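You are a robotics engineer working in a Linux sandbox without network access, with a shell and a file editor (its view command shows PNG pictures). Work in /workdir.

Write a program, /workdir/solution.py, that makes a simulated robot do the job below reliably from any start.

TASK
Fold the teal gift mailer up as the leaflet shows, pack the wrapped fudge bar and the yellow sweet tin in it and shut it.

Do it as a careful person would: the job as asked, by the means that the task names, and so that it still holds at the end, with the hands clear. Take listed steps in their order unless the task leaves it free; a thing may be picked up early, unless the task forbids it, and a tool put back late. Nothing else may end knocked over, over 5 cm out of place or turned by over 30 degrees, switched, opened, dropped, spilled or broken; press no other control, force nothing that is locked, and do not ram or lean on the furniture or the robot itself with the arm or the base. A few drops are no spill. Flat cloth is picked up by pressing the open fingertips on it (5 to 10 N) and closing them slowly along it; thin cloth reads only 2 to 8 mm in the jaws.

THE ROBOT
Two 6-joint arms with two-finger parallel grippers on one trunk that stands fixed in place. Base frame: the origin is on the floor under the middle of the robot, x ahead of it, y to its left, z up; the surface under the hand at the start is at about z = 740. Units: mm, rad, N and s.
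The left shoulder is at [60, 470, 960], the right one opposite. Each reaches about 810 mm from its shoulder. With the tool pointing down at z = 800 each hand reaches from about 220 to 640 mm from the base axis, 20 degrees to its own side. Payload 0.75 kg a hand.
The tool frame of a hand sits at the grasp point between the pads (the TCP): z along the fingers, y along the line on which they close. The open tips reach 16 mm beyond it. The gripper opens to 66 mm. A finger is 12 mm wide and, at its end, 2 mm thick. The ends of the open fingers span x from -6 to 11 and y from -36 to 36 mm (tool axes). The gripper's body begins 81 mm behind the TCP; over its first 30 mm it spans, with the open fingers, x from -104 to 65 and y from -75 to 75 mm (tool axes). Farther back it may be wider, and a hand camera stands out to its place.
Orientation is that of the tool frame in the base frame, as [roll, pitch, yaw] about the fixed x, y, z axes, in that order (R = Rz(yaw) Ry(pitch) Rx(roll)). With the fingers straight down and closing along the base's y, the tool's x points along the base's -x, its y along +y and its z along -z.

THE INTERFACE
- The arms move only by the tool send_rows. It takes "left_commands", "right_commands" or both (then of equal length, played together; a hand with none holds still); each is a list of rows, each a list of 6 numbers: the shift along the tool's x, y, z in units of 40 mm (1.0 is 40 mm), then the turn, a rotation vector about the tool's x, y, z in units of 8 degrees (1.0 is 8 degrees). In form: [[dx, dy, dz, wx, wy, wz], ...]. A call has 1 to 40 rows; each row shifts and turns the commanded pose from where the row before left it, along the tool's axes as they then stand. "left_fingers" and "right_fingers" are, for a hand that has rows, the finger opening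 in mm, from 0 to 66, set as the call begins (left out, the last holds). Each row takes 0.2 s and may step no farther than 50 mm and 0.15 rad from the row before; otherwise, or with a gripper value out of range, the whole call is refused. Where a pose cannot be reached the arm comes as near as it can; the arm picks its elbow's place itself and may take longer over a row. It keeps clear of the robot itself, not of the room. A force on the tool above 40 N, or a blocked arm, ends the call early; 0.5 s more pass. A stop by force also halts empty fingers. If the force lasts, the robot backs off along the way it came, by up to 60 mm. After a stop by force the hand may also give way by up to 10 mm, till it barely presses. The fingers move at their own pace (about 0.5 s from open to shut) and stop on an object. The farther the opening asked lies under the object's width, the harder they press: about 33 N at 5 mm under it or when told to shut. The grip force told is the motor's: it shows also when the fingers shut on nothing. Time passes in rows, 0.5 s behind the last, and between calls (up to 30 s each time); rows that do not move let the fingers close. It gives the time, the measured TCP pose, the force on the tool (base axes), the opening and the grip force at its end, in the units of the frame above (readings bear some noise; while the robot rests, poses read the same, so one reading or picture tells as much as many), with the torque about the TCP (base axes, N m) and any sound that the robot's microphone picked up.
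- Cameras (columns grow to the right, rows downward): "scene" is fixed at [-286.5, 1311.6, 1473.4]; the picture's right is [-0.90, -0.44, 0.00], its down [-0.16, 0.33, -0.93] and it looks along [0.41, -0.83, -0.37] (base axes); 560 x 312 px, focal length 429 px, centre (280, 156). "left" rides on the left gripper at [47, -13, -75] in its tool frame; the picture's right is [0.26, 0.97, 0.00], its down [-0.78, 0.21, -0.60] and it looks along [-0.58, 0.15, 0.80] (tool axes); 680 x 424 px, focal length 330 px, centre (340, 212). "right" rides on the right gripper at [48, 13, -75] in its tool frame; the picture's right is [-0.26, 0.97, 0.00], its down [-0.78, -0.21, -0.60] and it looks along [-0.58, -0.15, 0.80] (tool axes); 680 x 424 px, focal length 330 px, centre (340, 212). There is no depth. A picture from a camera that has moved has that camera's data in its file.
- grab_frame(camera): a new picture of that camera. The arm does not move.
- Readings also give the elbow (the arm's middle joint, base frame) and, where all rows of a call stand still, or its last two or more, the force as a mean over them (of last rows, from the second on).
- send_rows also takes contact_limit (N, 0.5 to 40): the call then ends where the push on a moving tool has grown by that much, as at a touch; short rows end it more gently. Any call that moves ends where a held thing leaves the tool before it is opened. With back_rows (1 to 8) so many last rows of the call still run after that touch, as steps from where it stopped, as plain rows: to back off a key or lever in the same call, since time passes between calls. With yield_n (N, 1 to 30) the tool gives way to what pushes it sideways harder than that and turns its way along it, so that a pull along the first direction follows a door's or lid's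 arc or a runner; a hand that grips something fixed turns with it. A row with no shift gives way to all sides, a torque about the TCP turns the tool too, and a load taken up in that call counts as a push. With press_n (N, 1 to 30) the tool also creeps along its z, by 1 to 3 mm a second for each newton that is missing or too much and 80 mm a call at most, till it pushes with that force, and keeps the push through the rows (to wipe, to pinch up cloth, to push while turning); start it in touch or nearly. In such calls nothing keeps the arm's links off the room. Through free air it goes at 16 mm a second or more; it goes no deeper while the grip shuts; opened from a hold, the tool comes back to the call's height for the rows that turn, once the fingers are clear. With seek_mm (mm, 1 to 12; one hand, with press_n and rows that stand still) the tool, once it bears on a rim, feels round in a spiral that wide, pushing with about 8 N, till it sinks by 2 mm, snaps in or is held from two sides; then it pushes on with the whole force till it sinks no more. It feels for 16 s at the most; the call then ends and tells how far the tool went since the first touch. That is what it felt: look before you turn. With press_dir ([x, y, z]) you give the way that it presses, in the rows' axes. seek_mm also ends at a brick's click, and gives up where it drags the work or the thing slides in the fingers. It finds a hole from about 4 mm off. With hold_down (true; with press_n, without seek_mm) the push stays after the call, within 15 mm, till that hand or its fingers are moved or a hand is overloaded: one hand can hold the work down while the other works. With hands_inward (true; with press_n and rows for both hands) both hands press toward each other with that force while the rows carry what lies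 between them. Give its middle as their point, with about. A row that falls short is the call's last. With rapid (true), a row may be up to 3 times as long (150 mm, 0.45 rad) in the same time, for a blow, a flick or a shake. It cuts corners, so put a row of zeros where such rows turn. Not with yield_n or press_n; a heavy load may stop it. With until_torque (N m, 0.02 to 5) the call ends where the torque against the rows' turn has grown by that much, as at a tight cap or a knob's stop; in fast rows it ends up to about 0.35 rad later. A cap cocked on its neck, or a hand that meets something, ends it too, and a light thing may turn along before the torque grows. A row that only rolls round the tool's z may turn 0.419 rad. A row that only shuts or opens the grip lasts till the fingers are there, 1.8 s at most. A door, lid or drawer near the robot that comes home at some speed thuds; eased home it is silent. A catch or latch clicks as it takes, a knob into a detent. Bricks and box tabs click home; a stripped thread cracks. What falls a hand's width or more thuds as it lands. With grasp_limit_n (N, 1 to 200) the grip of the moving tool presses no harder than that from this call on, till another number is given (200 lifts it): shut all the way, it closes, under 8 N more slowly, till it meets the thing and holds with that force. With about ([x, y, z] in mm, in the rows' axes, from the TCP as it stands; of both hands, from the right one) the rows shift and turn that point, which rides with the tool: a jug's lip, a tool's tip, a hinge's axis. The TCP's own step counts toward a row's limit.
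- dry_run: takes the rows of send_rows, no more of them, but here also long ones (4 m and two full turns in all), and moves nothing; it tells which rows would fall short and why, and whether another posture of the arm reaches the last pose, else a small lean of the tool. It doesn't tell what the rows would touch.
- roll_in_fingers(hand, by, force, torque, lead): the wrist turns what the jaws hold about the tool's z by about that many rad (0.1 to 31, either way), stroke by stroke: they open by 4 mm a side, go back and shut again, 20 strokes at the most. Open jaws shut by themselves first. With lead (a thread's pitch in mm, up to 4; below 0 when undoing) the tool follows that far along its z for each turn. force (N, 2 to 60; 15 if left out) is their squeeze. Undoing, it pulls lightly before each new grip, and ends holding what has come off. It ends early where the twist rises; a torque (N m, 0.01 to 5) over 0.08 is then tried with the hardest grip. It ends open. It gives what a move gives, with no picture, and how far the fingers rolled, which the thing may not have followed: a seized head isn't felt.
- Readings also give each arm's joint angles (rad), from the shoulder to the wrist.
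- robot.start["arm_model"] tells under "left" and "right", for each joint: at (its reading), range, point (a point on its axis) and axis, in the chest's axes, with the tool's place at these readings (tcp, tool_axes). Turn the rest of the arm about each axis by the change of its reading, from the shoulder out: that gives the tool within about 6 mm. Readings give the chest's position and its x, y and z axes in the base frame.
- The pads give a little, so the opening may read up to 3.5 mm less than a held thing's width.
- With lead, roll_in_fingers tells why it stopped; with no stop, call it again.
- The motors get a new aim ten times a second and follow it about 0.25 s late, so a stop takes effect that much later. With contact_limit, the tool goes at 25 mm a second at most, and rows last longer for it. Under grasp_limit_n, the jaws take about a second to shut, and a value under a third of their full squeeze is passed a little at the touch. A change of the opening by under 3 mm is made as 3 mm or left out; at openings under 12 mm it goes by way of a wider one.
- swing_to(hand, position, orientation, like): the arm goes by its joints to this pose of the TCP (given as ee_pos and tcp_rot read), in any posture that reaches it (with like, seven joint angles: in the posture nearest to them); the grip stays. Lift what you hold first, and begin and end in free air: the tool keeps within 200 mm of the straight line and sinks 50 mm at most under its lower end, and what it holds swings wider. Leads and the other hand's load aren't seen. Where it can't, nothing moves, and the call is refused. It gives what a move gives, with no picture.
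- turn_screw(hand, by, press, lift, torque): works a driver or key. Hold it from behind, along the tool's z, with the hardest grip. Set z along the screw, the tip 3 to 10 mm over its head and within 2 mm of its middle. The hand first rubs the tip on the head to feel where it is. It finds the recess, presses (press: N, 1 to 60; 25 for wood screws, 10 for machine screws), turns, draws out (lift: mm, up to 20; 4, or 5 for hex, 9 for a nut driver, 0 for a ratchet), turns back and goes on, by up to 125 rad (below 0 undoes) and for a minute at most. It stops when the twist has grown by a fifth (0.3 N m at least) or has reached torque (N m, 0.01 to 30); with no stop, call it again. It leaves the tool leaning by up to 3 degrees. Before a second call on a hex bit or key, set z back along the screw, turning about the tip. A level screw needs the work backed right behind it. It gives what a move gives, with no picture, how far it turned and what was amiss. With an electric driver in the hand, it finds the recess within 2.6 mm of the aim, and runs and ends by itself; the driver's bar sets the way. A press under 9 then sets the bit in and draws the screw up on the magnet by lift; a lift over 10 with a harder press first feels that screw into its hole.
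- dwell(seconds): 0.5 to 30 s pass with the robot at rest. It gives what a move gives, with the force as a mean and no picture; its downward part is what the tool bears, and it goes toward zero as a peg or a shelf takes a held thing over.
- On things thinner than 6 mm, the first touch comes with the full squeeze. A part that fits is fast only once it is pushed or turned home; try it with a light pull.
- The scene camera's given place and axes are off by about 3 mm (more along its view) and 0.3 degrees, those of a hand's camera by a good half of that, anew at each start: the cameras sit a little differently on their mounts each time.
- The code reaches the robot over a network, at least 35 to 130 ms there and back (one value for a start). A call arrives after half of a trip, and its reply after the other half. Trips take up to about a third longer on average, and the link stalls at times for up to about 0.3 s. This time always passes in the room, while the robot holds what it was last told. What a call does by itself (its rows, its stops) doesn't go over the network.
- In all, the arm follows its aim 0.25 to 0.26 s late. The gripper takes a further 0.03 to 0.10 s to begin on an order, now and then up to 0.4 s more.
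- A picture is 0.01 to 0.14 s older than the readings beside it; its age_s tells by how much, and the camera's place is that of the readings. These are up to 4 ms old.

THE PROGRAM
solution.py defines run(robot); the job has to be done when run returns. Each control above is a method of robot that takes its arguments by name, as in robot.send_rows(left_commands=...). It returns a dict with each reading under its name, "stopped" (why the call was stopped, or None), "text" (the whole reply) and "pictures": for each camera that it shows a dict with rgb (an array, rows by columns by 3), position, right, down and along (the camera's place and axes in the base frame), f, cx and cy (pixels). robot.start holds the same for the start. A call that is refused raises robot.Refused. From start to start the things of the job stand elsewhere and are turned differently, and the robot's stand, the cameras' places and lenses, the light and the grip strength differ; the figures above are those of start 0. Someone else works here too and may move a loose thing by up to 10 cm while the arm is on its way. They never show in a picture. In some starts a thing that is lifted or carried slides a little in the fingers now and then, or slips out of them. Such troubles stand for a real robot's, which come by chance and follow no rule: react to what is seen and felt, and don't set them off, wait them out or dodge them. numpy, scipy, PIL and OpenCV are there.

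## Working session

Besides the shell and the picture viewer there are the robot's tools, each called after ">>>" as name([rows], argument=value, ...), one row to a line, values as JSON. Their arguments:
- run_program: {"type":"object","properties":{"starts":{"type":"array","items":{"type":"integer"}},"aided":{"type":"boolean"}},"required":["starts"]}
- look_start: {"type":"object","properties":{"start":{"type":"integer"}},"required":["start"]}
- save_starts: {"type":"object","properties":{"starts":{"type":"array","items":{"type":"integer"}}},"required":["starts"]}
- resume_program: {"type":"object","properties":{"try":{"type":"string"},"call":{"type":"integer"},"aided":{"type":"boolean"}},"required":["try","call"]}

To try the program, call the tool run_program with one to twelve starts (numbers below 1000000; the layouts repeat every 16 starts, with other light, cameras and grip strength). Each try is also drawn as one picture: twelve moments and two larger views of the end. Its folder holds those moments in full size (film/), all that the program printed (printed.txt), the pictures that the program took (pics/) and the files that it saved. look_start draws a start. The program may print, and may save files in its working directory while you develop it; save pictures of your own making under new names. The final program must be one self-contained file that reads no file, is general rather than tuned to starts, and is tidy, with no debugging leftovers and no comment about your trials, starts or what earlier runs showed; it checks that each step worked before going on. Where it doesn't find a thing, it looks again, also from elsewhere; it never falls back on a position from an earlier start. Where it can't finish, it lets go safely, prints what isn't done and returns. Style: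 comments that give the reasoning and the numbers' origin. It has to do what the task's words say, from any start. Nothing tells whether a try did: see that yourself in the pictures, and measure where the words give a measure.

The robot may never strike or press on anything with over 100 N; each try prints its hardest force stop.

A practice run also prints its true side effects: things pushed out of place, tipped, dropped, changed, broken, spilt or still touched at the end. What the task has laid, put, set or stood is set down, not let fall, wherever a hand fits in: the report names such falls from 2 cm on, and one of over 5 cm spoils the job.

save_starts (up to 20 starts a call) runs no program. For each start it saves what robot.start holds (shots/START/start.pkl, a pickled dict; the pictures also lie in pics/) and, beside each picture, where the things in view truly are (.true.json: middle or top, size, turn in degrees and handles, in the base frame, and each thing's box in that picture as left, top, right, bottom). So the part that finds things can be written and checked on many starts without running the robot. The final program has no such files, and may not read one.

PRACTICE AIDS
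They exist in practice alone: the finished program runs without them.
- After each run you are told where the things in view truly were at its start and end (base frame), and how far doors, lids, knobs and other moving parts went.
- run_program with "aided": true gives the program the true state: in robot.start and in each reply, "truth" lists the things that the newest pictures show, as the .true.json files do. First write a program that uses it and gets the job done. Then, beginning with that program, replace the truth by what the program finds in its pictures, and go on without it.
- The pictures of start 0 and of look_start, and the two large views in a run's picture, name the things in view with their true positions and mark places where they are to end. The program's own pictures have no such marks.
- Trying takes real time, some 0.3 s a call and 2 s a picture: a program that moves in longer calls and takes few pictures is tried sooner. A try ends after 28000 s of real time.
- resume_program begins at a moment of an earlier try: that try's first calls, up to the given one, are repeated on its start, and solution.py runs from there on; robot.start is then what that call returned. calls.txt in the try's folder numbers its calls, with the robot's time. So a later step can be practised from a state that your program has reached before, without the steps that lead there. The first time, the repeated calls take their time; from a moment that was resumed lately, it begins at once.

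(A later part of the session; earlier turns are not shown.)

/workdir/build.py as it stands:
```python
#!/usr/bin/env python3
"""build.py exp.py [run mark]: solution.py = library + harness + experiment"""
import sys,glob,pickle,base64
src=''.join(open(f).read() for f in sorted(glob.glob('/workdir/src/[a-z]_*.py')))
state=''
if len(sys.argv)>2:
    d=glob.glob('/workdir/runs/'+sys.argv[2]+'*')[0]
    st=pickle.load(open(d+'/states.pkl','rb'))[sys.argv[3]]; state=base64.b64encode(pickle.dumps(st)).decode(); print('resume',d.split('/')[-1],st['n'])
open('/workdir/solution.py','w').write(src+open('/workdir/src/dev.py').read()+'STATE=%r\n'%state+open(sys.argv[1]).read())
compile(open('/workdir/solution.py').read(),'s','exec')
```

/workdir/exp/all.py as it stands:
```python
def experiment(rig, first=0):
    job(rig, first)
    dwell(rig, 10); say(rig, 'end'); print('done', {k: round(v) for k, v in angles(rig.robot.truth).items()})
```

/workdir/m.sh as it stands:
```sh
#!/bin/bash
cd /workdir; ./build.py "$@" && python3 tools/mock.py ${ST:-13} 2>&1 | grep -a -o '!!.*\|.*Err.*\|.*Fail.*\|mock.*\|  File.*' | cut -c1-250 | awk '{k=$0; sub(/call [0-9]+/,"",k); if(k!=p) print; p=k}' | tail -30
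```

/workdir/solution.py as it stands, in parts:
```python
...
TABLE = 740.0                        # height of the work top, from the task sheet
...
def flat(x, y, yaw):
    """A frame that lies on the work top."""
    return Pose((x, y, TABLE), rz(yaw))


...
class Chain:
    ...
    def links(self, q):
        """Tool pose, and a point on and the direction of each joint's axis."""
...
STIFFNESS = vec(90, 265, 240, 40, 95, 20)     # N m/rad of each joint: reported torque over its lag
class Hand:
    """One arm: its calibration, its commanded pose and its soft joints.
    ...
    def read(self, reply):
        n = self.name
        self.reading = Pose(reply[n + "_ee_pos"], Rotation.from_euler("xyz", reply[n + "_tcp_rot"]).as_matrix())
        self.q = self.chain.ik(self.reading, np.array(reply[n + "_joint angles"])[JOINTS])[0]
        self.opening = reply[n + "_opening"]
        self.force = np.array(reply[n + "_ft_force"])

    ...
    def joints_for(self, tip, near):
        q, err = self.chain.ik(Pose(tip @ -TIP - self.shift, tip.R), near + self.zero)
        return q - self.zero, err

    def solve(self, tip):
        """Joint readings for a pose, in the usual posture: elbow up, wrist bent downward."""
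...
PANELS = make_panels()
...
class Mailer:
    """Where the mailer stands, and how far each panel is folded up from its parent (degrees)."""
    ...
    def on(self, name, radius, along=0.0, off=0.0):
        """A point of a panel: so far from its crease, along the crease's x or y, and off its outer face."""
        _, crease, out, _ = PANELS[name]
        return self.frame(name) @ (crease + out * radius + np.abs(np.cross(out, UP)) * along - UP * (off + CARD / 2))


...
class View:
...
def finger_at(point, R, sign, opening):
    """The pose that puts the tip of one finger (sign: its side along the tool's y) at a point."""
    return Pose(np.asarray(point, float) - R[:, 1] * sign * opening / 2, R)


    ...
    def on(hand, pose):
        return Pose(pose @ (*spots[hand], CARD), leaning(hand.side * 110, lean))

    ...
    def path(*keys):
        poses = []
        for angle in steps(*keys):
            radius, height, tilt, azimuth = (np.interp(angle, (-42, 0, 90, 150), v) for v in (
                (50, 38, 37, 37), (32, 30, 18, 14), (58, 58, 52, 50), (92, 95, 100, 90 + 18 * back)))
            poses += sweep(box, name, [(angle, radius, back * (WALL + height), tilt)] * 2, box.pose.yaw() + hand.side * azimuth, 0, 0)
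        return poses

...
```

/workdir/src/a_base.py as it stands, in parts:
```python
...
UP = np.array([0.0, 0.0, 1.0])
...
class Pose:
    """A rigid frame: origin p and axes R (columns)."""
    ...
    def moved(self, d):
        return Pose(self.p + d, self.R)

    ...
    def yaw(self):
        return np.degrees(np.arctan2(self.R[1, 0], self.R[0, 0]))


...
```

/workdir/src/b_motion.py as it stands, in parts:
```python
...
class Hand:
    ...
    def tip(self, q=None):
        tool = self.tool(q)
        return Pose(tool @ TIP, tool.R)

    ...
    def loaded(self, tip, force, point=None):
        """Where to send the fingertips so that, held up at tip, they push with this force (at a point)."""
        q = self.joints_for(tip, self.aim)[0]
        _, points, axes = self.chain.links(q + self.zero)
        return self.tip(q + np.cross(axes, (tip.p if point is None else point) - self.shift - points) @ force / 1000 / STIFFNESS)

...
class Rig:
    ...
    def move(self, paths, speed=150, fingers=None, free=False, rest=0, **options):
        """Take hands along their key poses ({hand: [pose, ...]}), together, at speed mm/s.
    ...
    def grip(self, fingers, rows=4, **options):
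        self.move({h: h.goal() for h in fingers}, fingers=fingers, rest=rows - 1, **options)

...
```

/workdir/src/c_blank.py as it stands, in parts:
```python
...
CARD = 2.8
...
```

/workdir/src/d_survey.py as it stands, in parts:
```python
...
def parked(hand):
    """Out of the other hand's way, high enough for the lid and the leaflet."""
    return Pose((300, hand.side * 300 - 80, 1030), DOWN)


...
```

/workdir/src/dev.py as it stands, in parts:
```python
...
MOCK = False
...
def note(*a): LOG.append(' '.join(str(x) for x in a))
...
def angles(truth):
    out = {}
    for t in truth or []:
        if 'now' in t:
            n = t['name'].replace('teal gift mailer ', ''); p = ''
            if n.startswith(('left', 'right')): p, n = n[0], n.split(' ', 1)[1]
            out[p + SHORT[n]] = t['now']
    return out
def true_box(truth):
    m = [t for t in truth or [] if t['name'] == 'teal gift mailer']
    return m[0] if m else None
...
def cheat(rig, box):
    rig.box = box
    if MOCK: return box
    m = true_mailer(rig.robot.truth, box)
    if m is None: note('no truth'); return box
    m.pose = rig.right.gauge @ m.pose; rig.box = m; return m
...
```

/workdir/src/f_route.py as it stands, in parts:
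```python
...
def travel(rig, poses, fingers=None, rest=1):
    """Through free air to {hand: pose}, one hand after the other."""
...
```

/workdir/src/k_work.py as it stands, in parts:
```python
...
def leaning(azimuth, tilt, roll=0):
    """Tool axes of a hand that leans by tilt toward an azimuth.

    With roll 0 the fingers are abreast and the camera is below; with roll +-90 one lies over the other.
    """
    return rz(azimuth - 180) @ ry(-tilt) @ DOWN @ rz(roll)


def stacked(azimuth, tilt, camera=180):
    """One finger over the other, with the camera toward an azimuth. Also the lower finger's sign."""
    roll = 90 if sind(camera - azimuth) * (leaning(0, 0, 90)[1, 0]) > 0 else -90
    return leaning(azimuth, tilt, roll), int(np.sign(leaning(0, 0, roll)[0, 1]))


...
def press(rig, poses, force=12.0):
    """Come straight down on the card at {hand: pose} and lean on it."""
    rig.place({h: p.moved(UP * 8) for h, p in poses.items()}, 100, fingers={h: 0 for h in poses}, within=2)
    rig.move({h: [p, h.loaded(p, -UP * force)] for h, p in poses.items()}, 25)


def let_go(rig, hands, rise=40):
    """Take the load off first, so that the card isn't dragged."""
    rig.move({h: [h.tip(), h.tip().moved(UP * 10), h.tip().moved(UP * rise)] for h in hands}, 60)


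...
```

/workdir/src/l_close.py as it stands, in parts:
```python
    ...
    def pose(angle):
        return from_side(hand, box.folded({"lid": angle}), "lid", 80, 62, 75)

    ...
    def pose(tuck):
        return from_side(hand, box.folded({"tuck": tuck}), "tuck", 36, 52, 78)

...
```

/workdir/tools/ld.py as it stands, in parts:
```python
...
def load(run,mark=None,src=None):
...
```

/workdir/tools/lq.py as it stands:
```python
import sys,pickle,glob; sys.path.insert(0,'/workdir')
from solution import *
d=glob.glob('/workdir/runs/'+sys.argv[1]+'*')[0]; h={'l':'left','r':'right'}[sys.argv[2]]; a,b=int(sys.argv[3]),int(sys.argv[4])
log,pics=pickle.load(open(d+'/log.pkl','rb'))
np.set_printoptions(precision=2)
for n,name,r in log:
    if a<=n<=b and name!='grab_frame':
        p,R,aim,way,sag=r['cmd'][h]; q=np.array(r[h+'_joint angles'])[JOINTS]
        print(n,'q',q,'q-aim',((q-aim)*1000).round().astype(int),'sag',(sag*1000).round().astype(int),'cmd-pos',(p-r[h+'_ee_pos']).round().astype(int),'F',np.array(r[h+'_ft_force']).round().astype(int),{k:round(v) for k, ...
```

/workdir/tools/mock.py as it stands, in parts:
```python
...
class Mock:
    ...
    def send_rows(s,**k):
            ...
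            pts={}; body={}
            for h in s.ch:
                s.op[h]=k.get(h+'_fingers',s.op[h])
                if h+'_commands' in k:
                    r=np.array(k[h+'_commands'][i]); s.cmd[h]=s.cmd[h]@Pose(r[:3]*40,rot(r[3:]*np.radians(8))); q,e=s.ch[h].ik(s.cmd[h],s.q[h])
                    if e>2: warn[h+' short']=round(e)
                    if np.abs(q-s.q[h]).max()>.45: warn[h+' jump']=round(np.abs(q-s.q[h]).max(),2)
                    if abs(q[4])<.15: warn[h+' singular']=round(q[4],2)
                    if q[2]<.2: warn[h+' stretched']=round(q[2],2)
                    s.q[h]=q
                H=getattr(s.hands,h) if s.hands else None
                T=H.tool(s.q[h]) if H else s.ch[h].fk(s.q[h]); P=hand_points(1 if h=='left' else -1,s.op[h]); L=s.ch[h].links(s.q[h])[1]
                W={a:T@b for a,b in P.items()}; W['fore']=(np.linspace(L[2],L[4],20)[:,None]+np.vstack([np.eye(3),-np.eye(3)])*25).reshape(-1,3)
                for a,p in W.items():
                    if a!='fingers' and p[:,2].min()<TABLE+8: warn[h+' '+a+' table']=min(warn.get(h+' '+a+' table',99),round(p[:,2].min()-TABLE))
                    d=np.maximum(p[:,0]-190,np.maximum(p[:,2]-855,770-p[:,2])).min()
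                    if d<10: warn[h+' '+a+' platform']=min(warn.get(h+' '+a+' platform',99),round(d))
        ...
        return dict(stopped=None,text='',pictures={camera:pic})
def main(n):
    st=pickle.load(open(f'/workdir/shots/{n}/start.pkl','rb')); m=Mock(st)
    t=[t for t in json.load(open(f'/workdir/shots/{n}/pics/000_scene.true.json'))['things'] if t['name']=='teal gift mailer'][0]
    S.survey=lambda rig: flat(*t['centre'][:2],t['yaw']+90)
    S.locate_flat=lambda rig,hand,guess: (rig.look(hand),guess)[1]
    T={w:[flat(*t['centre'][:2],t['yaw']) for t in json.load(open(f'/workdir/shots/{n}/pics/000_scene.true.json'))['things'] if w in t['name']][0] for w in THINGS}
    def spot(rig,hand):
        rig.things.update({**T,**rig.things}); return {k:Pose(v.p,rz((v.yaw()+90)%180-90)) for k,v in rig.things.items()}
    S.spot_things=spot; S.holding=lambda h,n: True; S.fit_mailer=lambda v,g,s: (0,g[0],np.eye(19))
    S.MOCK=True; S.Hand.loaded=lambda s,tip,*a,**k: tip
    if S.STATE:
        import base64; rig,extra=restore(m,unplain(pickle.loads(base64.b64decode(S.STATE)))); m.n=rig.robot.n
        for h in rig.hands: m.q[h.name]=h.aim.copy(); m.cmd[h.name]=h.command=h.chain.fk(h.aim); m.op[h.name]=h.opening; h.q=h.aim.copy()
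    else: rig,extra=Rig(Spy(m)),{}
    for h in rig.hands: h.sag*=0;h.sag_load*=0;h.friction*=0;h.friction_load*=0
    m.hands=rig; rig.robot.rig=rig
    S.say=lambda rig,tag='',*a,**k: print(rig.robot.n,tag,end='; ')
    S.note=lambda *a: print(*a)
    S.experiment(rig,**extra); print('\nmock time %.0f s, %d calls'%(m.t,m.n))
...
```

View /tmp/a.png

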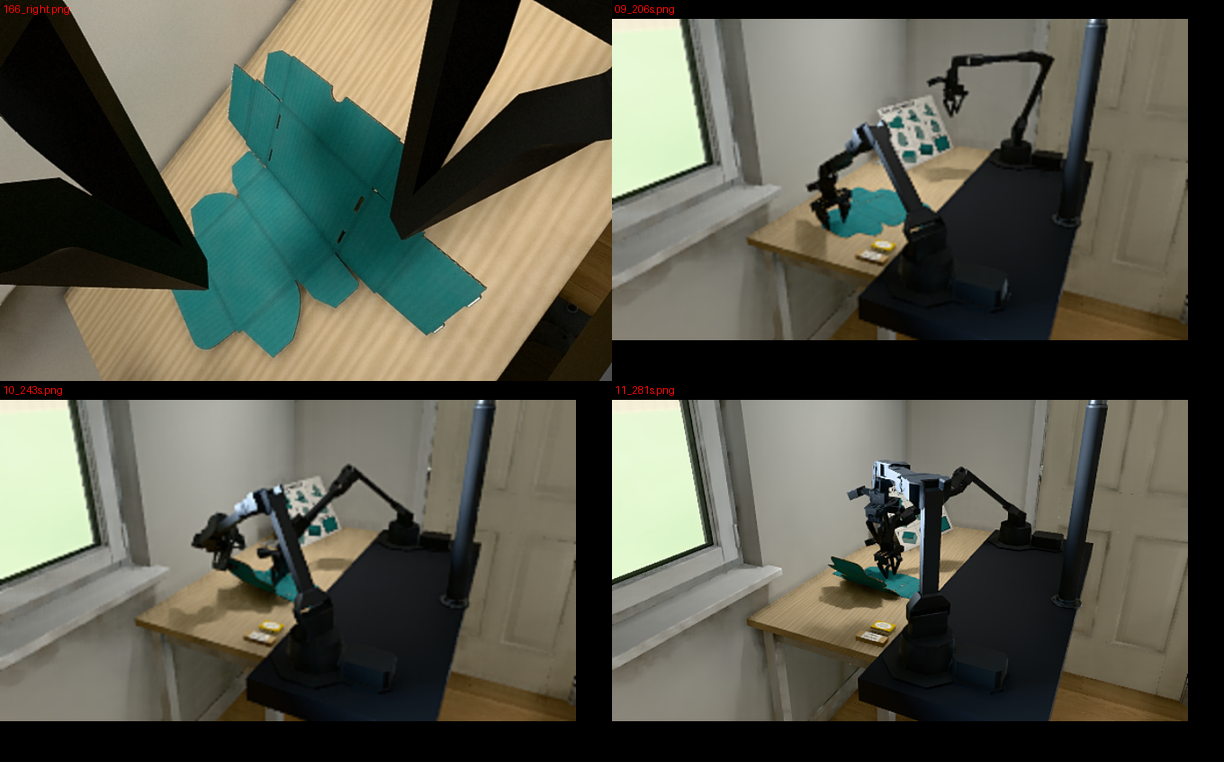

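```bash
cd /workdir && python3 - <<'E'
import pickle
for run,a,b in (('051_start0',116,137),('051_start3',102,119)):
  log,_=pickle.load(open('/workdir/runs/%s/log.pkl'%run,'rb'))
  for n,nm,r in log:
    if a<=n<=b and nm!='grab_frame': print(n,r.get('right_ee_pos'),r['right_opening'],r['right_grip_force'],r['right_ft_force'],[ (t['centre'],t['tilt']) for t in r.get('truth') or [] if t['name']=='teal gift mailer'],r['stopped'],[k for k in r if 'hold' in k or 'held' in k])
E
sed -n 1,30p runs/051_start0/printed.txt | cut -c1-200
```

```text
117 [304.6, -374.9, 1042.9] 65.9 0.0 [3.0, 1.1, 0.1] [([430.0, -32.0, 742.0], 0)] None []
118 [441.6, -34.3, 816.4] 0.0 25.4 [-6.5, -5.2, 4.2] [([430.0, -32.0, 742.0], 0)] None []
119 [441.0, -34.2, 762.6] 0.0 26.3 [-5.8, -4.8, 5.1] [([430.0, -32.0, 742.0], 0)] None []
120 [441.2, -32.7, 754.7] 0.0 25.7 [-2.6, -1.1, 17.4] [([430.0, -32.0, 741.0], 0)] None []
121 [441.2, -32.7, 754.7] 0.0 26.0 [-1.8, -1.4, 18.0] [([430.0, -32.0, 741.0], 0)] None []
122 [441.2, -32.6, 754.7] 0.0 25.9 [-1.5, -1.5, 17.6] [([430.0, -32.0, 741.0], 0)] None []
123 [441.2, -32.6, 754.7] 0.0 25.8 [-1.6, 0.0, 17.8] [([430.0, -32.0, 741.0], 0)] None []
124 [441.2, -32.6, 754.7] 0.0 26.1 [-1.8, -1.5, 17.7] [([430.0, -32.0, 741.0], 0)] None []
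125 [441.2, -32.6, 754.7] 0.0 25.4 [-0.8, -0.6, 17.9] [([430.0, -32.0, 741.0], 0)] None []
126 [441.2, -32.6, 754.7] 0.0 26.1 [-1.5, -0.1, 19.2] [([430.0, -32.0, 741.0], 0)] None []
127 [441.2, -32.6, 754.7] 0.0 25.5 [-1.5, 0.0, 19.6] [([430.0, -32.0, 741.0], 0)] None []
128 [441.2, -32.6, 754.7] 0.0 26.0 [-1.9, -0.7, 19.0] [([430.0, -33.0, 741.0], 0)] None []
129 [441.2, -32.7, 754.7] 0.0 25.6 [-2.3, -0.7, 19.1] [([430.0, -33.0, 741.0], 0)] None []
130 [441.2, -32.6, 754.7] 0.0 26.0 [-0.9, -1.1, 18.6] [([430.0, -33.0, 741.0], 0)] None []
131 [441.2, -32.7, 754.6] 0.0 25.5 [-1.0, 0.4, 18.6] [([430.0, -33.0, 741.0], 0)] None []
132 [441.2, -32.7, 754.6] 0.0 26.0 [-1.7, -1.2, 18.5] [([430.0, -33.0, 741.0], 0)] None []
133 [440.9, -32.7, 754.0] 0.0 26.4 [0.3, 0.5, 18.8] [([430.0, -33.0, 741.0], 0)] None []
134 [442.4, -31.6, 782.6] 0.0 26.5 [8.0, 5.8, -6.6] [([431.0, -32.0, 770.0], 3)] None []
135 [441.5, -31.5, 782.7] 0.0 27.0 [7.1, 5.3, -6.4] [([431.0, -32.0, 770.0], 3)] None []
136 [318.7, 3.1, 1030.1] 65.4 0.1 [1.1, 1.1, -4.8] [([469.0, -34.0, 782.0], 44)] None []
103 [295.4, -374.2, 1044.5] 66.0 0.2 [1.7, 1.6, 0.9] [([421.0, -26.0, 742.0], 0)] None []
104 [437.9, -27.1, 821.6] 0.0 18.8 [-6.1, -5.6, 3.3] [([421.0, -26.0, 742.0], 0)] None []
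105 [441.3, -26.4, 768.4] 0.0 18.6 [-5.3, -5.0, 6.4] [([421.0, -26.0, 742.0], 0)] None []
106 [441.6, -25.3, 761.7] 0.0 18.8 [-1.4, 1.5, 19.4] [([421.0, -26.0, 741.0], 0)] None []
107 [441.7, -25.3, 761.7] 0.0 19.3 [-0.8, -0.5, 18.6] [([421.0, -26.0, 741.0], 0)] None []
108 [441.6, -25.3, 761.7] 0.0 18.9 [-2.3, -0.1, 18.8] [([421.0, -26.0, 741.0], 0)] None []
109 [441.6, -25.3, 761.7] 0.0 18.9 [-1.9, 0.1, 19.3] [([421.0, -26.0, 741.0], 0)] None []
110 [441.6, -25.3, 761.7] 0.0 19.2 [-1.2, -0.2, 19.9] [([421.0, -26.0, 741.0], 0)] None []
111 [441.6, -25.3, 761.7] 0.0 18.5 [-1.3, 0.2, 20.3] [([421.0, -26.0, 741.0], 0)] None []
112 [441.7, -25.3, 761.7] 0.0 19.2 [-0.9, 0.3, 19.5] [([421.0, -26.0, 741.0], 0)] None []
113 [441.6, -25.3, 761.7] 0.0 18.9 [-1.0, 0.5, 18.7] [([421.0, -26.0, 741.0], 0)] None []
114 [441.7, -25.3, 761.7] 0.0 19.3 [-0.8, 0.1, 19.5] [([421.0, -26.0, 741.0], 0)] None []
115 [441.7, -25.3, 761.7] 0.0 18.9 [0.2, -0.8, 19.2] [([421.0, -26.0, 741.0], 0)] None []
116 [441.7, -25.3, 761.7] 0.0 19.2 [-1.5, -0.2, 19.7] [([421.0, -26.0, 741.0], 0)] None []
117 [441.6, -22.9, 791.7] 0.0 19.0 [7.4, 5.2, -6.0] [([421.0, -26.0, 741.0], 0)] None []
118 [441.2, -22.9, 792.0] 0.0 18.7 [7.1, 5.3, -6.1] [([421.0, -26.0, 741.0], 0)] None []
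119 [312.7, 1.1, 1026.9] 66.0 0.0 [0.7, 0.6, -4.8] [([421.0, -26.0, 741.0], 0)] None []
FAILED the right hand cannot reach [461. -90. 797.] [('until', 1718), ('<lambda>', 1804), ('curl', 1321), ('move', 329), ('rows', 243)]
```

```bash
cd /workdir && cat > exp/pop.py <<'E'
def experiment(rig, first=0):
    left, right = rig.hands; box = rig.box; yaw = box.pose.yaw()
    travel(rig, {left: parked(left)})
    def z(): return true_box(rig.robot.truth)['centre'][2] if not MOCK else 0
    for name, R in (('abreast25', leaning(-110, 25)), ('abreast45', leaning(-110, 45)), ('vertical', leaning(-110, 0)), ('stacked25', stacked(-88, 25)[0]), ('stacked48', stacked(-88, 48)[0])):
        hold = Pose(box.pose @ (15, 0, CARD), R)
        travel(rig, {right: hold.moved(UP * 30)}, {right: 0})
        for force in (16, 24, 31):
            press(rig, {right: hold}, 4); zs = [right.tip().p[2]]
            for f in (force - 8, force - 4, force, force):
                rig.move({right: right.loaded(hold, -UP * f)}, 25, rest=2); zs.append(right.tip().p[2])
            F = right.force[2]
            let_go(rig, [right], 14)
            note(rig.robot.n, name, force, F, np.round(np.array(zs) - 740, 1), 'card z', z())
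            if z() > 748: return
E
./m.sh exp/pop.py 051_start0 2
```

```text
resume 051_start0 103
mock time 127 s, 213 calls
```

>>> resume_program(try="051_start0", call=103, aided=true)

```text
start 0: the program ran to its end; ended at 307 s after 79 calls; force stops 0; side effects: giftbox is still touched; picture: runs/052_start0/film.png
truly, at the start (base frame, mm): teal gift mailer middle [428.0, -168.0, 741.0], turned -125.0 degrees; wrapped fudge bar middle [351.0, 206.0, 749.0], turned 28.0 degrees; teal gift mailer inside top [431.0, -170.0, 743.0], turned -125.0 degrees; yellow sweet tin middle [446.0, 108.0, 749.0], turned 41.0 degrees; teal gift mailer right outer wall middle [359.0, -265.0, 741.0], turned to -0.0 degrees (shut 90.0, open 0.0); teal gift mailer right front ear middle [298.0, -209.0, 741.0], turned to -0.0 degrees (shut 90.0, open 0.0); teal gift mailer front wall middle [359.0, -120.0, 741.0], turned to 0.0 degrees (shut 90.0, open 0.0); teal gift mailer right wall top middle [339.0, -293.0, 741.0], turned to 0.0 degrees (shut 90.0, open 0.0); teal gift mailer right back ear middle [432.0, -304.0, 741.0], turned to 0.0 degrees (shut 90.0, open 0.0); teal gift mailer right inner wall middle [320.0, -320.0, 741.0], turned to 0.0 degrees (shut 90.0, open 0.0); teal gift mailer back wall middle [496.0, -217.0, 741.0], turned to -0.0 degrees (shut 90.0, open 0.0); teal gift mailer left front ear middle [423.0, -32.0, 741.0], turned to -0.0 degrees (shut 90.0, open 0.0); teal gift mailer left outer wall middle [497.0, -71.0, 741.0], turned to -0.0 degrees (shut 90.0, open 0.0); teal gift mailer right lid wing middle [506.0, -346.0, 741.0], turned to 0.0 degrees (shut 90.0, open 0.0); teal gift mailer lid middle [564.0, -264.0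, 741.0], turned to -0.0 degrees (shut 90.0, open 0.0); teal gift mailer left back ear middle [558.0, -127.0, 741.0], turned to 0.0 degrees (shut 90.0, open 0.0)
truly, at the end (base frame, mm): teal gift mailer middle [435.0, -19.0, 741.0], turned -17.0 degrees; wrapped fudge bar middle [300.0, 327.0, 749.0], turned 0.0 degrees; teal gift mailer inside top [437.0, -15.0, 743.0], turned -17.0 degrees; yellow sweet tin middle [298.0, 256.0, 749.0], turned 0.0 degrees; teal gift mailer back wall middle [459.0, 62.0, 741.0], turned to 0.0 degrees (shut 90.0, open 0.0); teal gift mailer front wall middle [412.0, -99.0, 742.0], turned to 0.1 degrees (shut 90.0, open 0.0); teal gift mailer left outer wall middle [321.0, 15.0, 741.0], turned to 0.0 degrees (shut 90.0, open 0.0); teal gift mailer right outer wall middle [549.0, -53.0, 741.0], turned to 0.0 degrees (shut 90.0, open 0.0); teal gift mailer left back ear middle [355.0, 91.0, 742.0], turned to 0.0 degrees (shut 90.0, open 0.0); teal gift mailer right back ear middle [563.0, 30.0, 742.0], turned to 0.1 degrees (shut 90.0, open 0.0); teal gift mailer left front ear middle [308.0, -67.0, 742.0], turned to 0.1 degrees (shut 90.0, open 0.0); teal gift mailer right wall top middle [582.0, -62.0, 742.0], turned to 0.0 degrees (shut 90.0, open 0.0); teal gift mailer lid middle [483.0, 141.0, 742.0], turned to -0.0 degrees (shut 90.0, open 0.0); teal gift mailer left inner wall middle [257.0, 34.0, 742.0], turned to 0.1 degrees (shut 90.0, open 0.0); teal gift mailer left lid wing middle [387.0, 169.0, 742.0], turned to 0.1 degrees (shut 90.0, open 0.0); teal gift mailer right lid wing middle [578.0, 113.0, 742.0], turned to 0.1 degrees (shut 90.0, open 0.0)
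truly, parts that move: teal gift mailer right outer wall turns from 90 (shut) to 0 (open) degrees: -0 at the start, -0 to -0 on the way, 0 at the end; teal gift mailer right front ear turns from 90 (shut) to 0 (open) degrees: -0 at the start, -0.1 to -0 on the way, 0 at the end; teal gift mailer front wall turns from 90 (shut) to 0 (open) degrees: 0 at the start, 0 to 0.1 on the way, 0.1 at the end; teal gift mailer right wall top turns from 90 (shut) to 0 (open) degrees: 0 at the start, -0.3 to 0.1 on the way, 0 at the end; teal gift mailer right back ear turns from 90 (shut) to 0 (open) degrees: 0 at the start, 0 to 0.1 on the way, 0.1 at the end; teal gift mailer right inner wall turns from 90 (shut) to 0 (open) degrees: 0 at the start, 0 to 0.6 on the way, 0.6 at the end; teal gift mailer back wall turns from 90 (shut) to 0 (open) degrees: -0 at the start, -0 to -0 on the way, 0 at the end; teal gift mailer left front ear turns from 90 (shut) to 0 (open) degrees: -0 at the start, -0 to 0.2 on the way, 0.1 at the end
FAILED the right hand cannot reach [417. -32. 697.] [('run', 1945), ('experiment', 1990), ('move', 329), ('rows', 243)]
```

```bash
cd /workdir && cat runs/052_start0/log.txt
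```

```text
112 abreast25 16 18.7 [5.2 5.  4.9 4.8 4.8] card z 742.0
121 abreast25 24 24.9 [5.4 5.  4.9 4.8 4.8] card z 741.0
131 abreast25 31 31.8 [5.4 4.9 4.6 4.5 4.5] card z 742.0
139 abreast45 16 18.3 [7.3 7.1 7.1 6.9 6.9] card z 742.0
147 abreast45 24 25.8 [7.3 6.9 6.8 6.8 6.8] card z 742.0
154 abreast45 31 31.8 [7.5 7.  6.8 6.8 6.8] card z 742.0
165 vertical 16 19.4 [3.  2.9 3.  2.8 2.8] card z 742.0
175 vertical 24 25.4 [2.9 2.6 2.7 2.5 2.5] card z 741.0
FAILED the right hand cannot reach [417. -32. 697.] [('run', 1945), ('experiment', 1990), ('move', 329), ('rows', 243)]
```

```bash
cd /workdir && python3 tools/lq.py 051_start15 l 52 66; python3 - <<'E'
import sys,pickle; sys.path.insert(0,'/workdir')
from solution import *
np.set_printoptions(precision=2)
h=Hand(pickle.load(open('/workdir/shots/0/start.pkl','rb')),'left'); print(h.chain.range.T); print(h.chain.point)
E
python3 - <<'E'
import re
s=open('/workdir/tools/mock.py').read()
s=s.replace("if q[2]<.2: warn[h+' stretched']=round(q[2],2)","""if q[2]<.55: warn[h+' stretched']=min(warn.get(h+' stretched',9),round(q[2],2))
                    lim=np.minimum(q-s.ch[h].range[:,0],s.ch[h].range[:,1]-q)
                    if lim.min()<.06: warn[h+' limit%d'%lim.argmin()]=min(warn.get(h+' limit%d'%lim.argmin(),9),round(lim.min(),2))""")
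s=s.replace("S.Hand.loaded=lambda s,tip,*a,**k: tip","S.Hand.loaded=loaded")
s=s.replace("def main(n):","""def loaded(s,tip,force,point=None):
    q=s.joints_for(tip,s.aim)[0]; _,points,axes=s.chain.links(q+s.zero)
    q=q+np.cross(axes,(tip.p if point is None else point)-s.shift-points)@force/1000/STIFFNESS
    lim=np.minimum(q-s.chain.range[:,0],s.chain.range[:,1]-q)
    if lim.min()<.05: print('\\n   !! loaded',s.name,'limit',lim.argmin(),round(lim.min(),1),sys._getframe(1).f_code.co_name)
    return tip
def main(n):""")
open('/workdir/tools/mock.py','w').write(s)
E
./m.sh exp/all.py
```

```text
52 q [0.78 0.95 0.4  0.03 1.94 0.19] q-aim [ 5  6 -9  5  1 10] sag [ 2 15 14 -2 -7  7] cmd-pos [ 0  0 -3] F [-12  11  -3] {}
54 q [ 0.76  0.82  1.15 -0.27  0.79  0.52] q-aim [  1   7 -11   0   3  -5] sag [ 2 15 14 -2 -7 -1] cmd-pos [ 2  2 11] F [  9 -10  -3] {}
56 q [0.78 0.99 0.32 0.02 1.98 0.18] q-aim [  4  21 -44  -1  23   7] sag [ 1 10 22 -4 -9  4] cmd-pos [-1 -1 -3] F [-6  6 -1] {}
58 q [ 0.76  0.82  1.15 -0.27  0.78  0.53] q-aim [ -1   2   0   4 -10  -5] sag [  1  10  25  -3 -20  -2] cmd-pos [ 2  3 10] F [11 -9 -3] {}
60 q [0.77 1.   0.29 0.02 1.98 0.18] q-aim [  0  17 -34   0   6  -1] sag [  1   8  28  -6 -19   4] cmd-pos [-2 -1 -3] F [ 2 -1  2] {}
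62 q [ 0.76  0.81  1.16 -0.26  0.77  0.51] q-aim [ -1  -4  12   5 -21  -6] sag [  1   8  32  -6 -28   4] cmd-pos [ 3  3 11] F [ 11 -10  -4] {}
64 q [0.78 1.04 0.22 0.02 2.02 0.19] q-aim [  2  52 -91  -8  37   8] sag [  1   8  32 -10 -17   8] cmd-pos [-3 -1 -1] F [ 1 -1  0] {}
66 q [ 0.74  1.25  0.02 -0.13  1.67  0.33] q-aim [  -18   432 -1119   135   871  -193] sag [  1   8  36  -4 -28   3] cmd-pos [ -9  12 -57] F [-1  1  2] {}
[[-3.05 -1.82  0.03 -3.05 -1.83 -3.05]
 [ 3.05  1.22  3.11  3.05  2.2   3.05]]
[[  60.   470.   911.9]
 [  60.   470.   959.9]
 [ 155.4  346.1 1222.8]
 [ 277.3  187.7 1229.6]
 [ 338.2  108.5 1233.1]
 [ 336.5  110.4 1128.3]]
!! loaded right limit 1 -0.0 rocked
!! call 69 {'right limit1': np.float64(0.02)}
!! loaded right limit 1 0.0 rocked
!! call 70 {'right limit1': np.float64(0.02)}
!! call 71 {'right limit1': np.float64(0.03)}
!! call 94 {'hands': 13}
!! call 96 {'hands': 14}
!! call 109 {'left d405 platform': 9}
!! call 260 {'left stretched': np.float64(0.48)}
mock time 826 s, 370 calls
```

```bash
cd /workdir && cat > /tmp/t.py <<'E'
import sys,pickle; sys.path.insert(0,'/workdir')
from solution import *
np.set_printoptions(precision=2)
st=pickle.load(open('/workdir/shots/0/start.pkl','rb')); L,R=Hand(st,'left'),Hand(st,'right')
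for h in (L,R): h.chain.range[1,1]=2
def q1(h,box,name,length,angle):
    out=box.pose.R@PANELS[name][2]; az=np.degrees(np.arctan2(out[1],out[0])); span=min(length+7,66)
    edge = box.pose @ (Mailer(flat(0, 0, 0)).on(name, length - 2, 0) - UP * TABLE); foot=edge-out*span+UP*CARD
    Rr,outer=stacked(az,-angle,180); p=finger_at(foot,Rr,-outer,span); q,e=h.solve(p); h.aim=q
    return q[1],h.joints_for(h.loaded(p,-UP*22,foot),q)[0][1]
for yaw in (65,75,85):
 for x in (390,405,420):
  print(yaw,x,*['y%d L%.2f R%.2f |'%(y,q1(L,Mailer(flat(x,y,yaw)),'tuck',54.3,32)[1],q1(R,Mailer(flat(x,y,yaw)),'front',52,27)[1]) for y in (-30,-50,-70,-90)])
E
python3 /tmp/t.py
```

```text
65 390 y-30 L1.02 R1.13 | y-50 L1.08 R1.05 | y-70 L1.15 R0.99 | y-90 L1.25 R0.94 |
65 405 y-30 L1.06 R1.19 | y-50 L1.13 R1.10 | y-70 L1.21 R1.03 | y-90 L1.36 R0.97 |
65 420 y-30 L1.11 R1.26 | y-50 L1.19 R1.15 | y-70 L1.30 R1.07 | y-90 L1.38 R1.01 |
75 390 y-30 L0.95 R1.13 | y-50 L1.00 R1.05 | y-70 L1.06 R0.99 | y-90 L1.13 R0.93 |
75 405 y-30 L0.99 R1.18 | y-50 L1.04 R1.09 | y-70 L1.11 R1.02 | y-90 L1.19 R0.97 |
75 420 y-30 L1.03 R1.25 | y-50 L1.09 R1.14 | y-70 L1.16 R1.07 | y-90 L1.26 R1.00 |
85 390 y-30 L0.89 R1.12 | y-50 L0.94 R1.04 | y-70 L0.99 R0.98 | y-90 L1.06 R0.93 |
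85 405 y-30 L0.92 R1.17 | y-50 L0.97 R1.09 | y-70 L1.03 R1.02 | y-90 L1.10 R0.96 |
85 420 y-30 L0.96 R1.23 | y-50 L1.01 R1.13 | y-70 L1.07 R1.06 | y-90 L1.15 R1.00 |
```

```bash
cd /workdir && sed -i "s/for name, R in (.*/for name, R in (('stacked48', stacked(-88, 48)[0]), ('stacked25', stacked(-88, 25)[0])):/; s/for force in (16, 24, 31)/for force in (16, 22, 27, 32)/" exp/pop.py && ./m.sh exp/pop.py 051_start0 2
```

```text
resume 051_start0 103
mock time 66 s, 161 calls
```

>>> resume_program(try="051_start0", call=103, aided=true)

```text
start 0: the program ran to its end; ended at 221 s after 16 calls; force stops 0; side effects: giftbox is still touched; giftbox front is still touched; picture: runs/053_start0/film.png
truly, at the start (base frame, mm): teal gift mailer middle [428.0, -168.0, 741.0], turned -125.0 degrees; wrapped fudge bar middle [351.0, 206.0, 749.0], turned 28.0 degrees; teal gift mailer inside top [431.0, -170.0, 743.0], turned -125.0 degrees; yellow sweet tin middle [446.0, 108.0, 749.0], turned 41.0 degrees; teal gift mailer right outer wall middle [359.0, -265.0, 741.0], turned to -0.0 degrees (shut 90.0, open 0.0); teal gift mailer right front ear middle [298.0, -209.0, 741.0], turned to -0.0 degrees (shut 90.0, open 0.0); teal gift mailer front wall middle [359.0, -120.0, 741.0], turned to 0.0 degrees (shut 90.0, open 0.0); teal gift mailer right wall top middle [339.0, -293.0, 741.0], turned to 0.0 degrees (shut 90.0, open 0.0); teal gift mailer right back ear middle [432.0, -304.0, 741.0], turned to 0.0 degrees (shut 90.0, open 0.0); teal gift mailer right inner wall middle [320.0, -320.0, 741.0], turned to 0.0 degrees (shut 90.0, open 0.0); teal gift mailer back wall middle [496.0, -217.0, 741.0], turned to -0.0 degrees (shut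 90.0, open 0.0); teal gift mailer left front ear middle [423.0, -32.0, 741.0], turned to -0.0 degrees (shut 90.0, open 0.0); teal gift mailer left outer wall middle [497.0, -71.0, 741.0], turned to -0.0 degrees (shut 90.0, open 0.0); teal gift mailer right lid wing middle [506.0, -346.0, 741.0], turned to 0.0 degrees (shut 90.0, open 0.0); teal gift mailer lid middle [564.0, -264.0, 741.0], turned to -0.0 degrees (shut 90.0, open 0.0); teal gift mailer left back ear middle [558.0, -127.0, 741.0], turned to 0.0 degrees (shut 90.0, open 0.0)
truly, at the end (base frame, mm): teal gift mailer middle [430.0, -24.0, 753.0], turned -17.0 degrees; wrapped fudge bar middle [300.0, 327.0, 749.0], turned 0.0 degrees; teal gift mailer inside top [431.0, -21.0, 754.0], turned -17.0 degrees; yellow sweet tin middle [298.0, 256.0, 749.0], turned 0.0 degrees; teal gift mailer back wall middle [454.0, 56.0, 750.0], turned to -0.1 degrees (shut 90.0, open 0.0); teal gift mailer front wall middle [406.0, -105.0, 756.0], turned to 0.0 degrees (shut 90.0, open 0.0); teal gift mailer right outer wall middle [544.0, -58.0, 756.0], turned to -0.0 degrees (shut 90.0, open 0.0); teal gift mailer left outer wall middle [316.0, 9.0, 750.0], turned to 0.2 degrees (shut 90.0, open 0.0); teal gift mailer right back ear middle [558.0, 24.0, 752.0], turned to 0.1 degrees (shut 90.0, open 0.0); teal gift mailer right front ear middle [510.0, -134.0, 758.0], turned to 0.0 degrees (shut 90.0, open 0.0); teal gift mailer left back ear middle [350.0, 86.0, 747.0], turned to 0.2 degrees (shut 90.0, open 0.0); teal gift mailer right wall top middle [576.0, -68.0, 756.0], turned to 0.0 degrees (shut 90.0, open 0.0); teal gift mailer lid middle [478.0, 135.0, 747.0], turned to 0.1 degrees (shut 90.0, open 0.0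); teal gift mailer right inner wall middle [608.0, -77.0, 758.0], turned to 0.6 degrees (shut 90.0, open 0.0); teal gift mailer right lid wing middle [573.0, 107.0, 749.0], turned to 0.1 degrees (shut 90.0, open 0.0); teal gift mailer left lid wing middle [382.0, 164.0, 745.0], turned to 0.3 degrees (shut 90.0, open 0.0)
truly, parts that move: teal gift mailer right outer wall turns from 90 (shut) to 0 (open) degrees: -0 at the start, -0 to -0 on the way, -0 at the end; teal gift mailer right front ear turns from 90 (shut) to 0 (open) degrees: -0 at the start, -0 to -0 on the way, 0 at the end; teal gift mailer front wall turns from 90 (shut) to 0 (open) degrees: 0 at the start, 0 to 0 on the way, 0 at the end; teal gift mailer right wall top turns from 90 (shut) to 0 (open) degrees: 0 at the start, 0 to 0.1 on the way, 0 at the end; teal gift mailer right back ear turns from 90 (shut) to 0 (open) degrees: 0 at the start, 0 to 0.1 on the way, 0.1 at the end; teal gift mailer right inner wall turns from 90 (shut) to 0 (open) degrees: 0 at the start, 0 to 0.6 on the way, 0.6 at the end; teal gift mailer back wall turns from 90 (shut) to 0 (open) degrees: -0 at the start, -0.1 to -0 on the way, -0.1 at the end; teal gift mailer left front ear turns from 90 (shut) to 0 (open) degrees: -0 at the start, -0 to 0.2 on the way, 0.2 at the end
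```

```bash
cd /workdir && cat runs/053_start0/log.txt
```

```text
111 stacked48 16 18.4 [3.9 3.6 3.5 3.4 3.4] card z 742.0
119 stacked48 22 22.7 [3.7 3.4 3.3 3.  3. ] card z 753.0
```

```bash
cd /workdir && cat > exp/pop.py <<'E'
def experiment(rig, first=0):
    left, right = rig.hands; box = rig.box; yaw = box.pose.yaw()
    travel(rig, {left: parked(left)})
    def z(): return true_box(rig.robot.truth)['centre'][2] if not MOCK else 0
    R, lower = stacked(-88, 48)
    for opening, force in (8, 22), (8, 32), (0, 25), (8, 25):
        hold = finger_at(box.pose @ (25, 0, CARD), R, lower, opening)
        travel(rig, {right: hold.moved(UP * 8)}, {right: opening}); zs = []
        for f in (4, force - 4, force, force):
            rig.move({right: right.loaded(hold, -UP * f)}, 25, rest=2); zs.append(right.tip().p[2])
        F = right.force[2]; o = right.opening
        let_go(rig, [right], 14)
        note(rig.robot.n, opening, o, force, F, np.round(np.array(zs) - 740, 1), 'card z', z())
        if z() > 748:
            rig.grip({right: 14}, 3); note('opened', z())
            if z() > 748: return
E
./m.sh exp/pop.py 051_start0 2
```

```text
resume 051_start0 103
mock time 29 s, 127 calls
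```

>>> resume_program(try="051_start0", call=103, aided=true)

```text
start 0: the program ran to its end; ended at 212 s after 7 calls; force stops 0; side effects: giftbox is still touched; picture: runs/054_start0/film.png
truly, at the start (base frame, mm): teal gift mailer middle [428.0, -168.0, 741.0], turned -125.0 degrees; wrapped fudge bar middle [351.0, 206.0, 749.0], turned 28.0 degrees; teal gift mailer inside top [431.0, -170.0, 743.0], turned -125.0 degrees; yellow sweet tin middle [446.0, 108.0, 749.0], turned 41.0 degrees; teal gift mailer right outer wall middle [359.0, -265.0, 741.0], turned to -0.0 degrees (shut 90.0, open 0.0); teal gift mailer right front ear middle [298.0, -209.0, 741.0], turned to -0.0 degrees (shut 90.0, open 0.0); teal gift mailer front wall middle [359.0, -120.0, 741.0], turned to 0.0 degrees (shut 90.0, open 0.0); teal gift mailer right wall top middle [339.0, -293.0, 741.0], turned to 0.0 degrees (shut 90.0, open 0.0); teal gift mailer right back ear middle [432.0, -304.0, 741.0], turned to 0.0 degrees (shut 90.0, open 0.0); teal gift mailer right inner wall middle [320.0, -320.0, 741.0], turned to 0.0 degrees (shut 90.0, open 0.0); teal gift mailer back wall middle [496.0, -217.0, 741.0], turned to -0.0 degrees (shut 90.0, open 0.0); teal gift mailer left front ear middle [423.0, -32.0, 741.0], turned to -0.0 degrees (shut 90.0, open 0.0); teal gift mailer left outer wall middle [497.0, -71.0, 741.0], turned to -0.0 degrees (shut 90.0, open 0.0); teal gift mailer right lid wing middle [506.0, -346.0, 741.0], turned to 0.0 degrees (shut 90.0, open 0.0); teal gift mailer lid middle [564.0, -264.0, 741.0], turned to -0.0 degrees (shut 90.0, open 0.0); teal gift mailer left back ear middle [558.0, -127.0, 741.0], turned to 0.0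 degrees (shut 90.0, open 0.0)
truly, at the end (base frame, mm): teal gift mailer middle [432.0, -27.0, 753.0], turned -17.0 degrees; wrapped fudge bar middle [300.0, 327.0, 749.0], turned 0.0 degrees; teal gift mailer inside top [433.0, -23.0, 755.0], turned -17.0 degrees; yellow sweet tin middle [298.0, 256.0, 749.0], turned 0.0 degrees; teal gift mailer back wall middle [456.0, 53.0, 749.0], turned to 1.2 degrees (shut 90.0, open 0.0); teal gift mailer front wall middle [407.0, -107.0, 759.0], turned to 0.1 degrees (shut 90.0, open 0.0); teal gift mailer right outer wall middle [546.0, -62.0, 756.0], turned to 0.0 degrees (shut 90.0, open 0.0); teal gift mailer right back ear middle [559.0, 20.0, 751.0], turned to 0.1 degrees (shut 90.0, open 0.0); teal gift mailer left outer wall middle [318.0, 7.0, 750.0], turned to -0.1 degrees (shut 90.0, open 0.0); teal gift mailer left back ear middle [352.0, 83.0, 746.0], turned to 0.4 degrees (shut 90.0, open 0.0); teal gift mailer right front ear middle [512.0, -138.0, 761.0], turned to 0.0 degrees (shut 90.0, open 0.0); teal gift mailer right wall top middle [578.0, -72.0, 757.0], turned to 0.1 degrees (shut 90.0, open 0.0); teal gift mailer lid middle [480.0, 132.0, 746.0], turned to 0.9 degrees (shut 90.0, open 0.0); teal gift mailer right lid wing middle [575.0, 103.0, 748.0], turned to 0.1 degrees (shut 90.0, open 0.0); teal gift mailer right inner wall middle [610.0, -81.0, 758.0], turned to 0.6 degrees (shut 90.0, open 0.0); teal gift mailer left lid wing middle [385.0, 161.0, 744.0], turned to 0.4 degrees (shut 90.0, open 0.0)
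truly, parts that move: teal gift mailer right outer wall turns from 90 (shut) to 0 (open) degrees: -0 at the start, -0 to -0 on the way, 0 at the end; teal gift mailer right front ear turns from 90 (shut) to 0 (open) degrees: -0 at the start, -0 to -0 on the way, 0 at the end; teal gift mailer front wall turns from 90 (shut) to 0 (open) degrees: 0 at the start, 0 to 0.1 on the way, 0.1 at the end; teal gift mailer right wall top turns from 90 (shut) to 0 (open) degrees: 0 at the start, 0 to 0.1 on the way, 0.1 at the end; teal gift mailer right back ear turns from 90 (shut) to 0 (open) degrees: 0 at the start, 0 to 0.1 on the way, 0.1 at the end; teal gift mailer right inner wall turns from 90 (shut) to 0 (open) degrees: 0 at the start, 0 to 0.6 on the way, 0.6 at the end; teal gift mailer back wall turns from 90 (shut) to 0 (open) degrees: -0 at the start, -0 to 1.2 on the way, 1.2 at the end; teal gift mailer left front ear turns from 90 (shut) to 0 (open) degrees: -0 at the start, -0 to 0.3 on the way, 0.3 at the end
```

```bash
cd /workdir && cat runs/054_start0/log.txt
```

```text
109 8 4.6 22 24.8 [7.2 5.5 5.2 5.2] card z 755.0
opened 753.0
```

```bash
cd /workdir && cat > exp/pop.py <<'E'
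def experiment(rig, first=0):
    left, right = rig.hands; box = rig.box; yaw = box.pose.yaw()
    def z(): return true_box(rig.robot.truth)['centre'][2] if not MOCK else 0
    for tilt, roll, opening in (48, 90, 0), (32, 90, 50), (20, 90, 0), (8, 90, 50), (40, 90, 0), (45, 75, 0), (45, 60, 0), (45, 30, 0), (58, 90, 0):
        box = cheat(rig, rig.box)
        sign = 1 if np.allclose(stacked(-100, 48)[0], leaning(-100, 48, 90)) else -1
        R, lower = leaning(-100, tilt, sign * roll), stacked(-100, tilt)[1]
        hold = finger_at(box.pose @ (-35, 20, CARD), R, lower, opening)
        travel(rig, {right: hold.moved(UP * 8)}, {right: opening}); zs = []
        for f in (14, 17, 20, 23, 26, 30):
            rig.move({right: [hold, right.loaded(hold, -UP * f, box.pose @ (-35, 20, CARD))]}, 40, rest=4); F = right.force[2]
            let_go(rig, [right], 12); zs.append('%.0f:%.0f' % (F, z() - 740))
            if z() > 746: break
        note(rig.robot.n, tilt, roll, opening, *zs)
        if z() > 746:
            other = Pose(cheat(rig, rig.box).pose @ (40, 80, CARD), leaning(100, 40))
            rig.move({right: hold.moved(UP * 1)}, 30)
            travel(rig, {left: other.moved(UP * 20)}, {left: 0}); press(rig, {left: other}, 20)
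            rig.move({right: [hold.moved(UP * 3 - box.pose.R[:, 0] * 100), hold.moved(UP * 20 - box.pose.R[:, 0] * 100)]}, 50)
            let_go(rig, [left], 20); travel(rig, {left: parked(left)}); note('  freed', z(), angles(rig.robot.truth).get('FW'))
            if z() > 746: return
E
./m.sh exp/pop.py 051_start0 2
```

```text
resume 051_start0 103
!! call 208 {'right rail table': -2}
!! call 209 {'right rail table': -10}
!! call 210 {'right rail table': -4}
!! call 211 {'right rail table': -10}
!! call 212 {'right rail table': -4}
!! call 213 {'right rail table': -10}
!! call 214 {'right rail table': -4}
!! call 215 {'right rail table': -10}
!! call 216 {'right rail table': -4}
!! call 217 {'right rail table': -10}
!! call 218 {'right rail table': -4}
!! call 219 {'right rail table': -10}
!! call 220 {'right rail table': -4}
mock time 168 s, 220 calls
```

>>> resume_program(try="051_start0", call=103, aided=true)

```text
start 0: the program ran to its end; ended at 234 s after 15 calls; force stops 0; side effects: giftbox is still touched; picture: runs/055_start0/film.png
truly, at the start (base frame, mm): teal gift mailer middle [428.0, -168.0, 741.0], turned -125.0 degrees; wrapped fudge bar middle [351.0, 206.0, 749.0], turned 28.0 degrees; teal gift mailer inside top [431.0, -170.0, 743.0], turned -125.0 degrees; yellow sweet tin middle [446.0, 108.0, 749.0], turned 41.0 degrees; teal gift mailer right outer wall middle [359.0, -265.0, 741.0], turned to -0.0 degrees (shut 90.0, open 0.0); teal gift mailer right front ear middle [298.0, -209.0, 741.0], turned to -0.0 degrees (shut 90.0, open 0.0); teal gift mailer front wall middle [359.0, -120.0, 741.0], turned to 0.0 degrees (shut 90.0, open 0.0); teal gift mailer right wall top middle [339.0, -293.0,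 741.0], turned to 0.0 degrees (shut 90.0, open 0.0); teal gift mailer right back ear middle [432.0, -304.0, 741.0], turned to 0.0 degrees (shut 90.0, open 0.0); teal gift mailer right inner wall middle [320.0, -320.0, 741.0], turned to 0.0 degrees (shut 90.0, open 0.0); teal gift mailer back wall middle [496.0, -217.0, 741.0], turned to -0.0 degrees (shut 90.0, open 0.0); teal gift mailer left front ear middle [423.0, -32.0, 741.0], turned to -0.0 degrees (shut 90.0, open 0.0); teal gift mailer left outer wall middle [497.0, -71.0, 741.0], turned to -0.0 degrees (shut 90.0, open 0.0); teal gift mailer right lid wing middle [506.0, -346.0, 741.0], turned to 0.0 degrees (shut 90.0, open 0.0); teal gift mailer lid middle [564.0, -264.0, 741.0], turned to -0.0 degrees (shut 90.0, open 0.0); teal gift mailer left back ear middle [558.0, -127.0, 741.0], turned to 0.0 degrees (shut 90.0, open 0.0)
truly, at the end (base frame, mm): teal gift mailer middle [414.0, -136.0, 759.0], turned -42.0 degrees; wrapped fudge bar middle [300.0, 327.0, 749.0], turned 0.0 degrees; teal gift mailer inside top [417.0, -133.0, 760.0], turned -42.0 degrees; yellow sweet tin middle [298.0, 256.0, 749.0], turned 0.0 degrees; teal gift mailer front wall middle [359.0, -198.0, 767.0], turned to 0.1 degrees (shut 90.0, open 0.0); teal gift mailer left outer wall middle [326.0, -57.0, 752.0], turned to 0.4 degrees (shut 90.0, open 0.0); teal gift mailer right front ear middle [440.0, -269.0, 773.0], turned to 0.0 degrees (shut 90.0, open 0.0); teal gift mailer back wall middle [471.0, -74.0, 752.0], turned to 2.8 degrees (shut 90.0, open 0.0); teal gift mailer right outer wall middle [503.0, -215.0, 766.0], turned to -0.2 degrees (shut 90.0, open 0.0); teal gift mailer left back ear middle [389.0, -3.0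, 745.0], turned to -0.8 degrees (shut 90.0, open 0.0); teal gift mailer right wall top middle [528.0, -238.0, 768.0], turned to 0.0 degrees (shut 90.0, open 0.0); teal gift mailer right back ear middle [550.0, -147.0, 759.0], turned to 0.1 degrees (shut 90.0, open 0.0); teal gift mailer right inner wall middle [553.0, -260.0, 770.0], turned to 0.6 degrees (shut 90.0, open 0.0); teal gift mailer lid middle [526.0, -13.0, 749.0], turned to 0.9 degrees (shut 90.0, open 0.0); teal gift mailer left lid wing middle [452.0, 53.0, 743.0], turned to 1.4 degrees (shut 90.0, open 0.0); teal gift mailer right lid wing middle [600.0, -79.0, 755.0], turned to 0.1 degrees (shut 90.0, open 0.0)
truly, parts that move: teal gift mailer right outer wall turns from 90 (shut) to 0 (open) degrees: -0 at the start, -0.2 to -0 on the way, -0.2 at the end; teal gift mailer right front ear turns from 90 (shut) to 0 (open) degrees: -0 at the start, -0 to -0 on the way, 0 at the end; teal gift mailer front wall turns from 90 (shut) to 0 (open) degrees: 0 at the start, 0 to 0.1 on the way, 0.1 at the end; teal gift mailer right wall top turns from 90 (shut) to 0 (open) degrees: 0 at the start, 0 to 0.1 on the way, 0 at the end; teal gift mailer right back ear turns from 90 (shut) to 0 (open) degrees: 0 at the start, 0 to 0.1 on the way, 0.1 at the end; teal gift mailer right inner wall turns from 90 (shut) to 0 (open) degrees: 0 at the start, 0 to 0.6 on the way, 0.6 at the end; teal gift mailer back wall turns from 90 (shut) to 0 (open) degrees: -0 at the start, -0 to 10.7 on the way, 2.8 at the end; teal gift mailer left front ear turns from 90 (shut) to 0 (open) degrees: -0 at the start, -0 to 0.2 on the way, 0.2 at the end
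```

```bash
cd /workdir && cat runs/055_start0/log.txt
```

```text
110 48 90 0 18:2 19:2 21:9
  freed 759.0 0.1
```

```bash
cd /workdir && python3 - <<'E'
s=open('/workdir/exp/pop.py').read()
s=s.replace("(48, 90, 0), (32, 90, 50), (20, 90, 0), (8, 90, 50), (40, 90, 0), (45, 75, 0), (45, 60, 0), (45, 30, 0), (58, 90, 0)","(45, 30, 0), (8, 90, 50), (20, 90, 0), (45, 55, 0), (32, 90, 50), (45, 75, 0), (40, 90, 0)").replace("(14, 17, 20, 23, 26, 30)","(18, 22, 26, 30)")
s=s[:s.index("            other =")]+"            return\n"
open('/workdir/exp/pop.py','w').write(s)
E
./m.sh exp/pop.py 051_start0 2
```

```text
resume 051_start0 103
mock time 99 s, 166 calls
```

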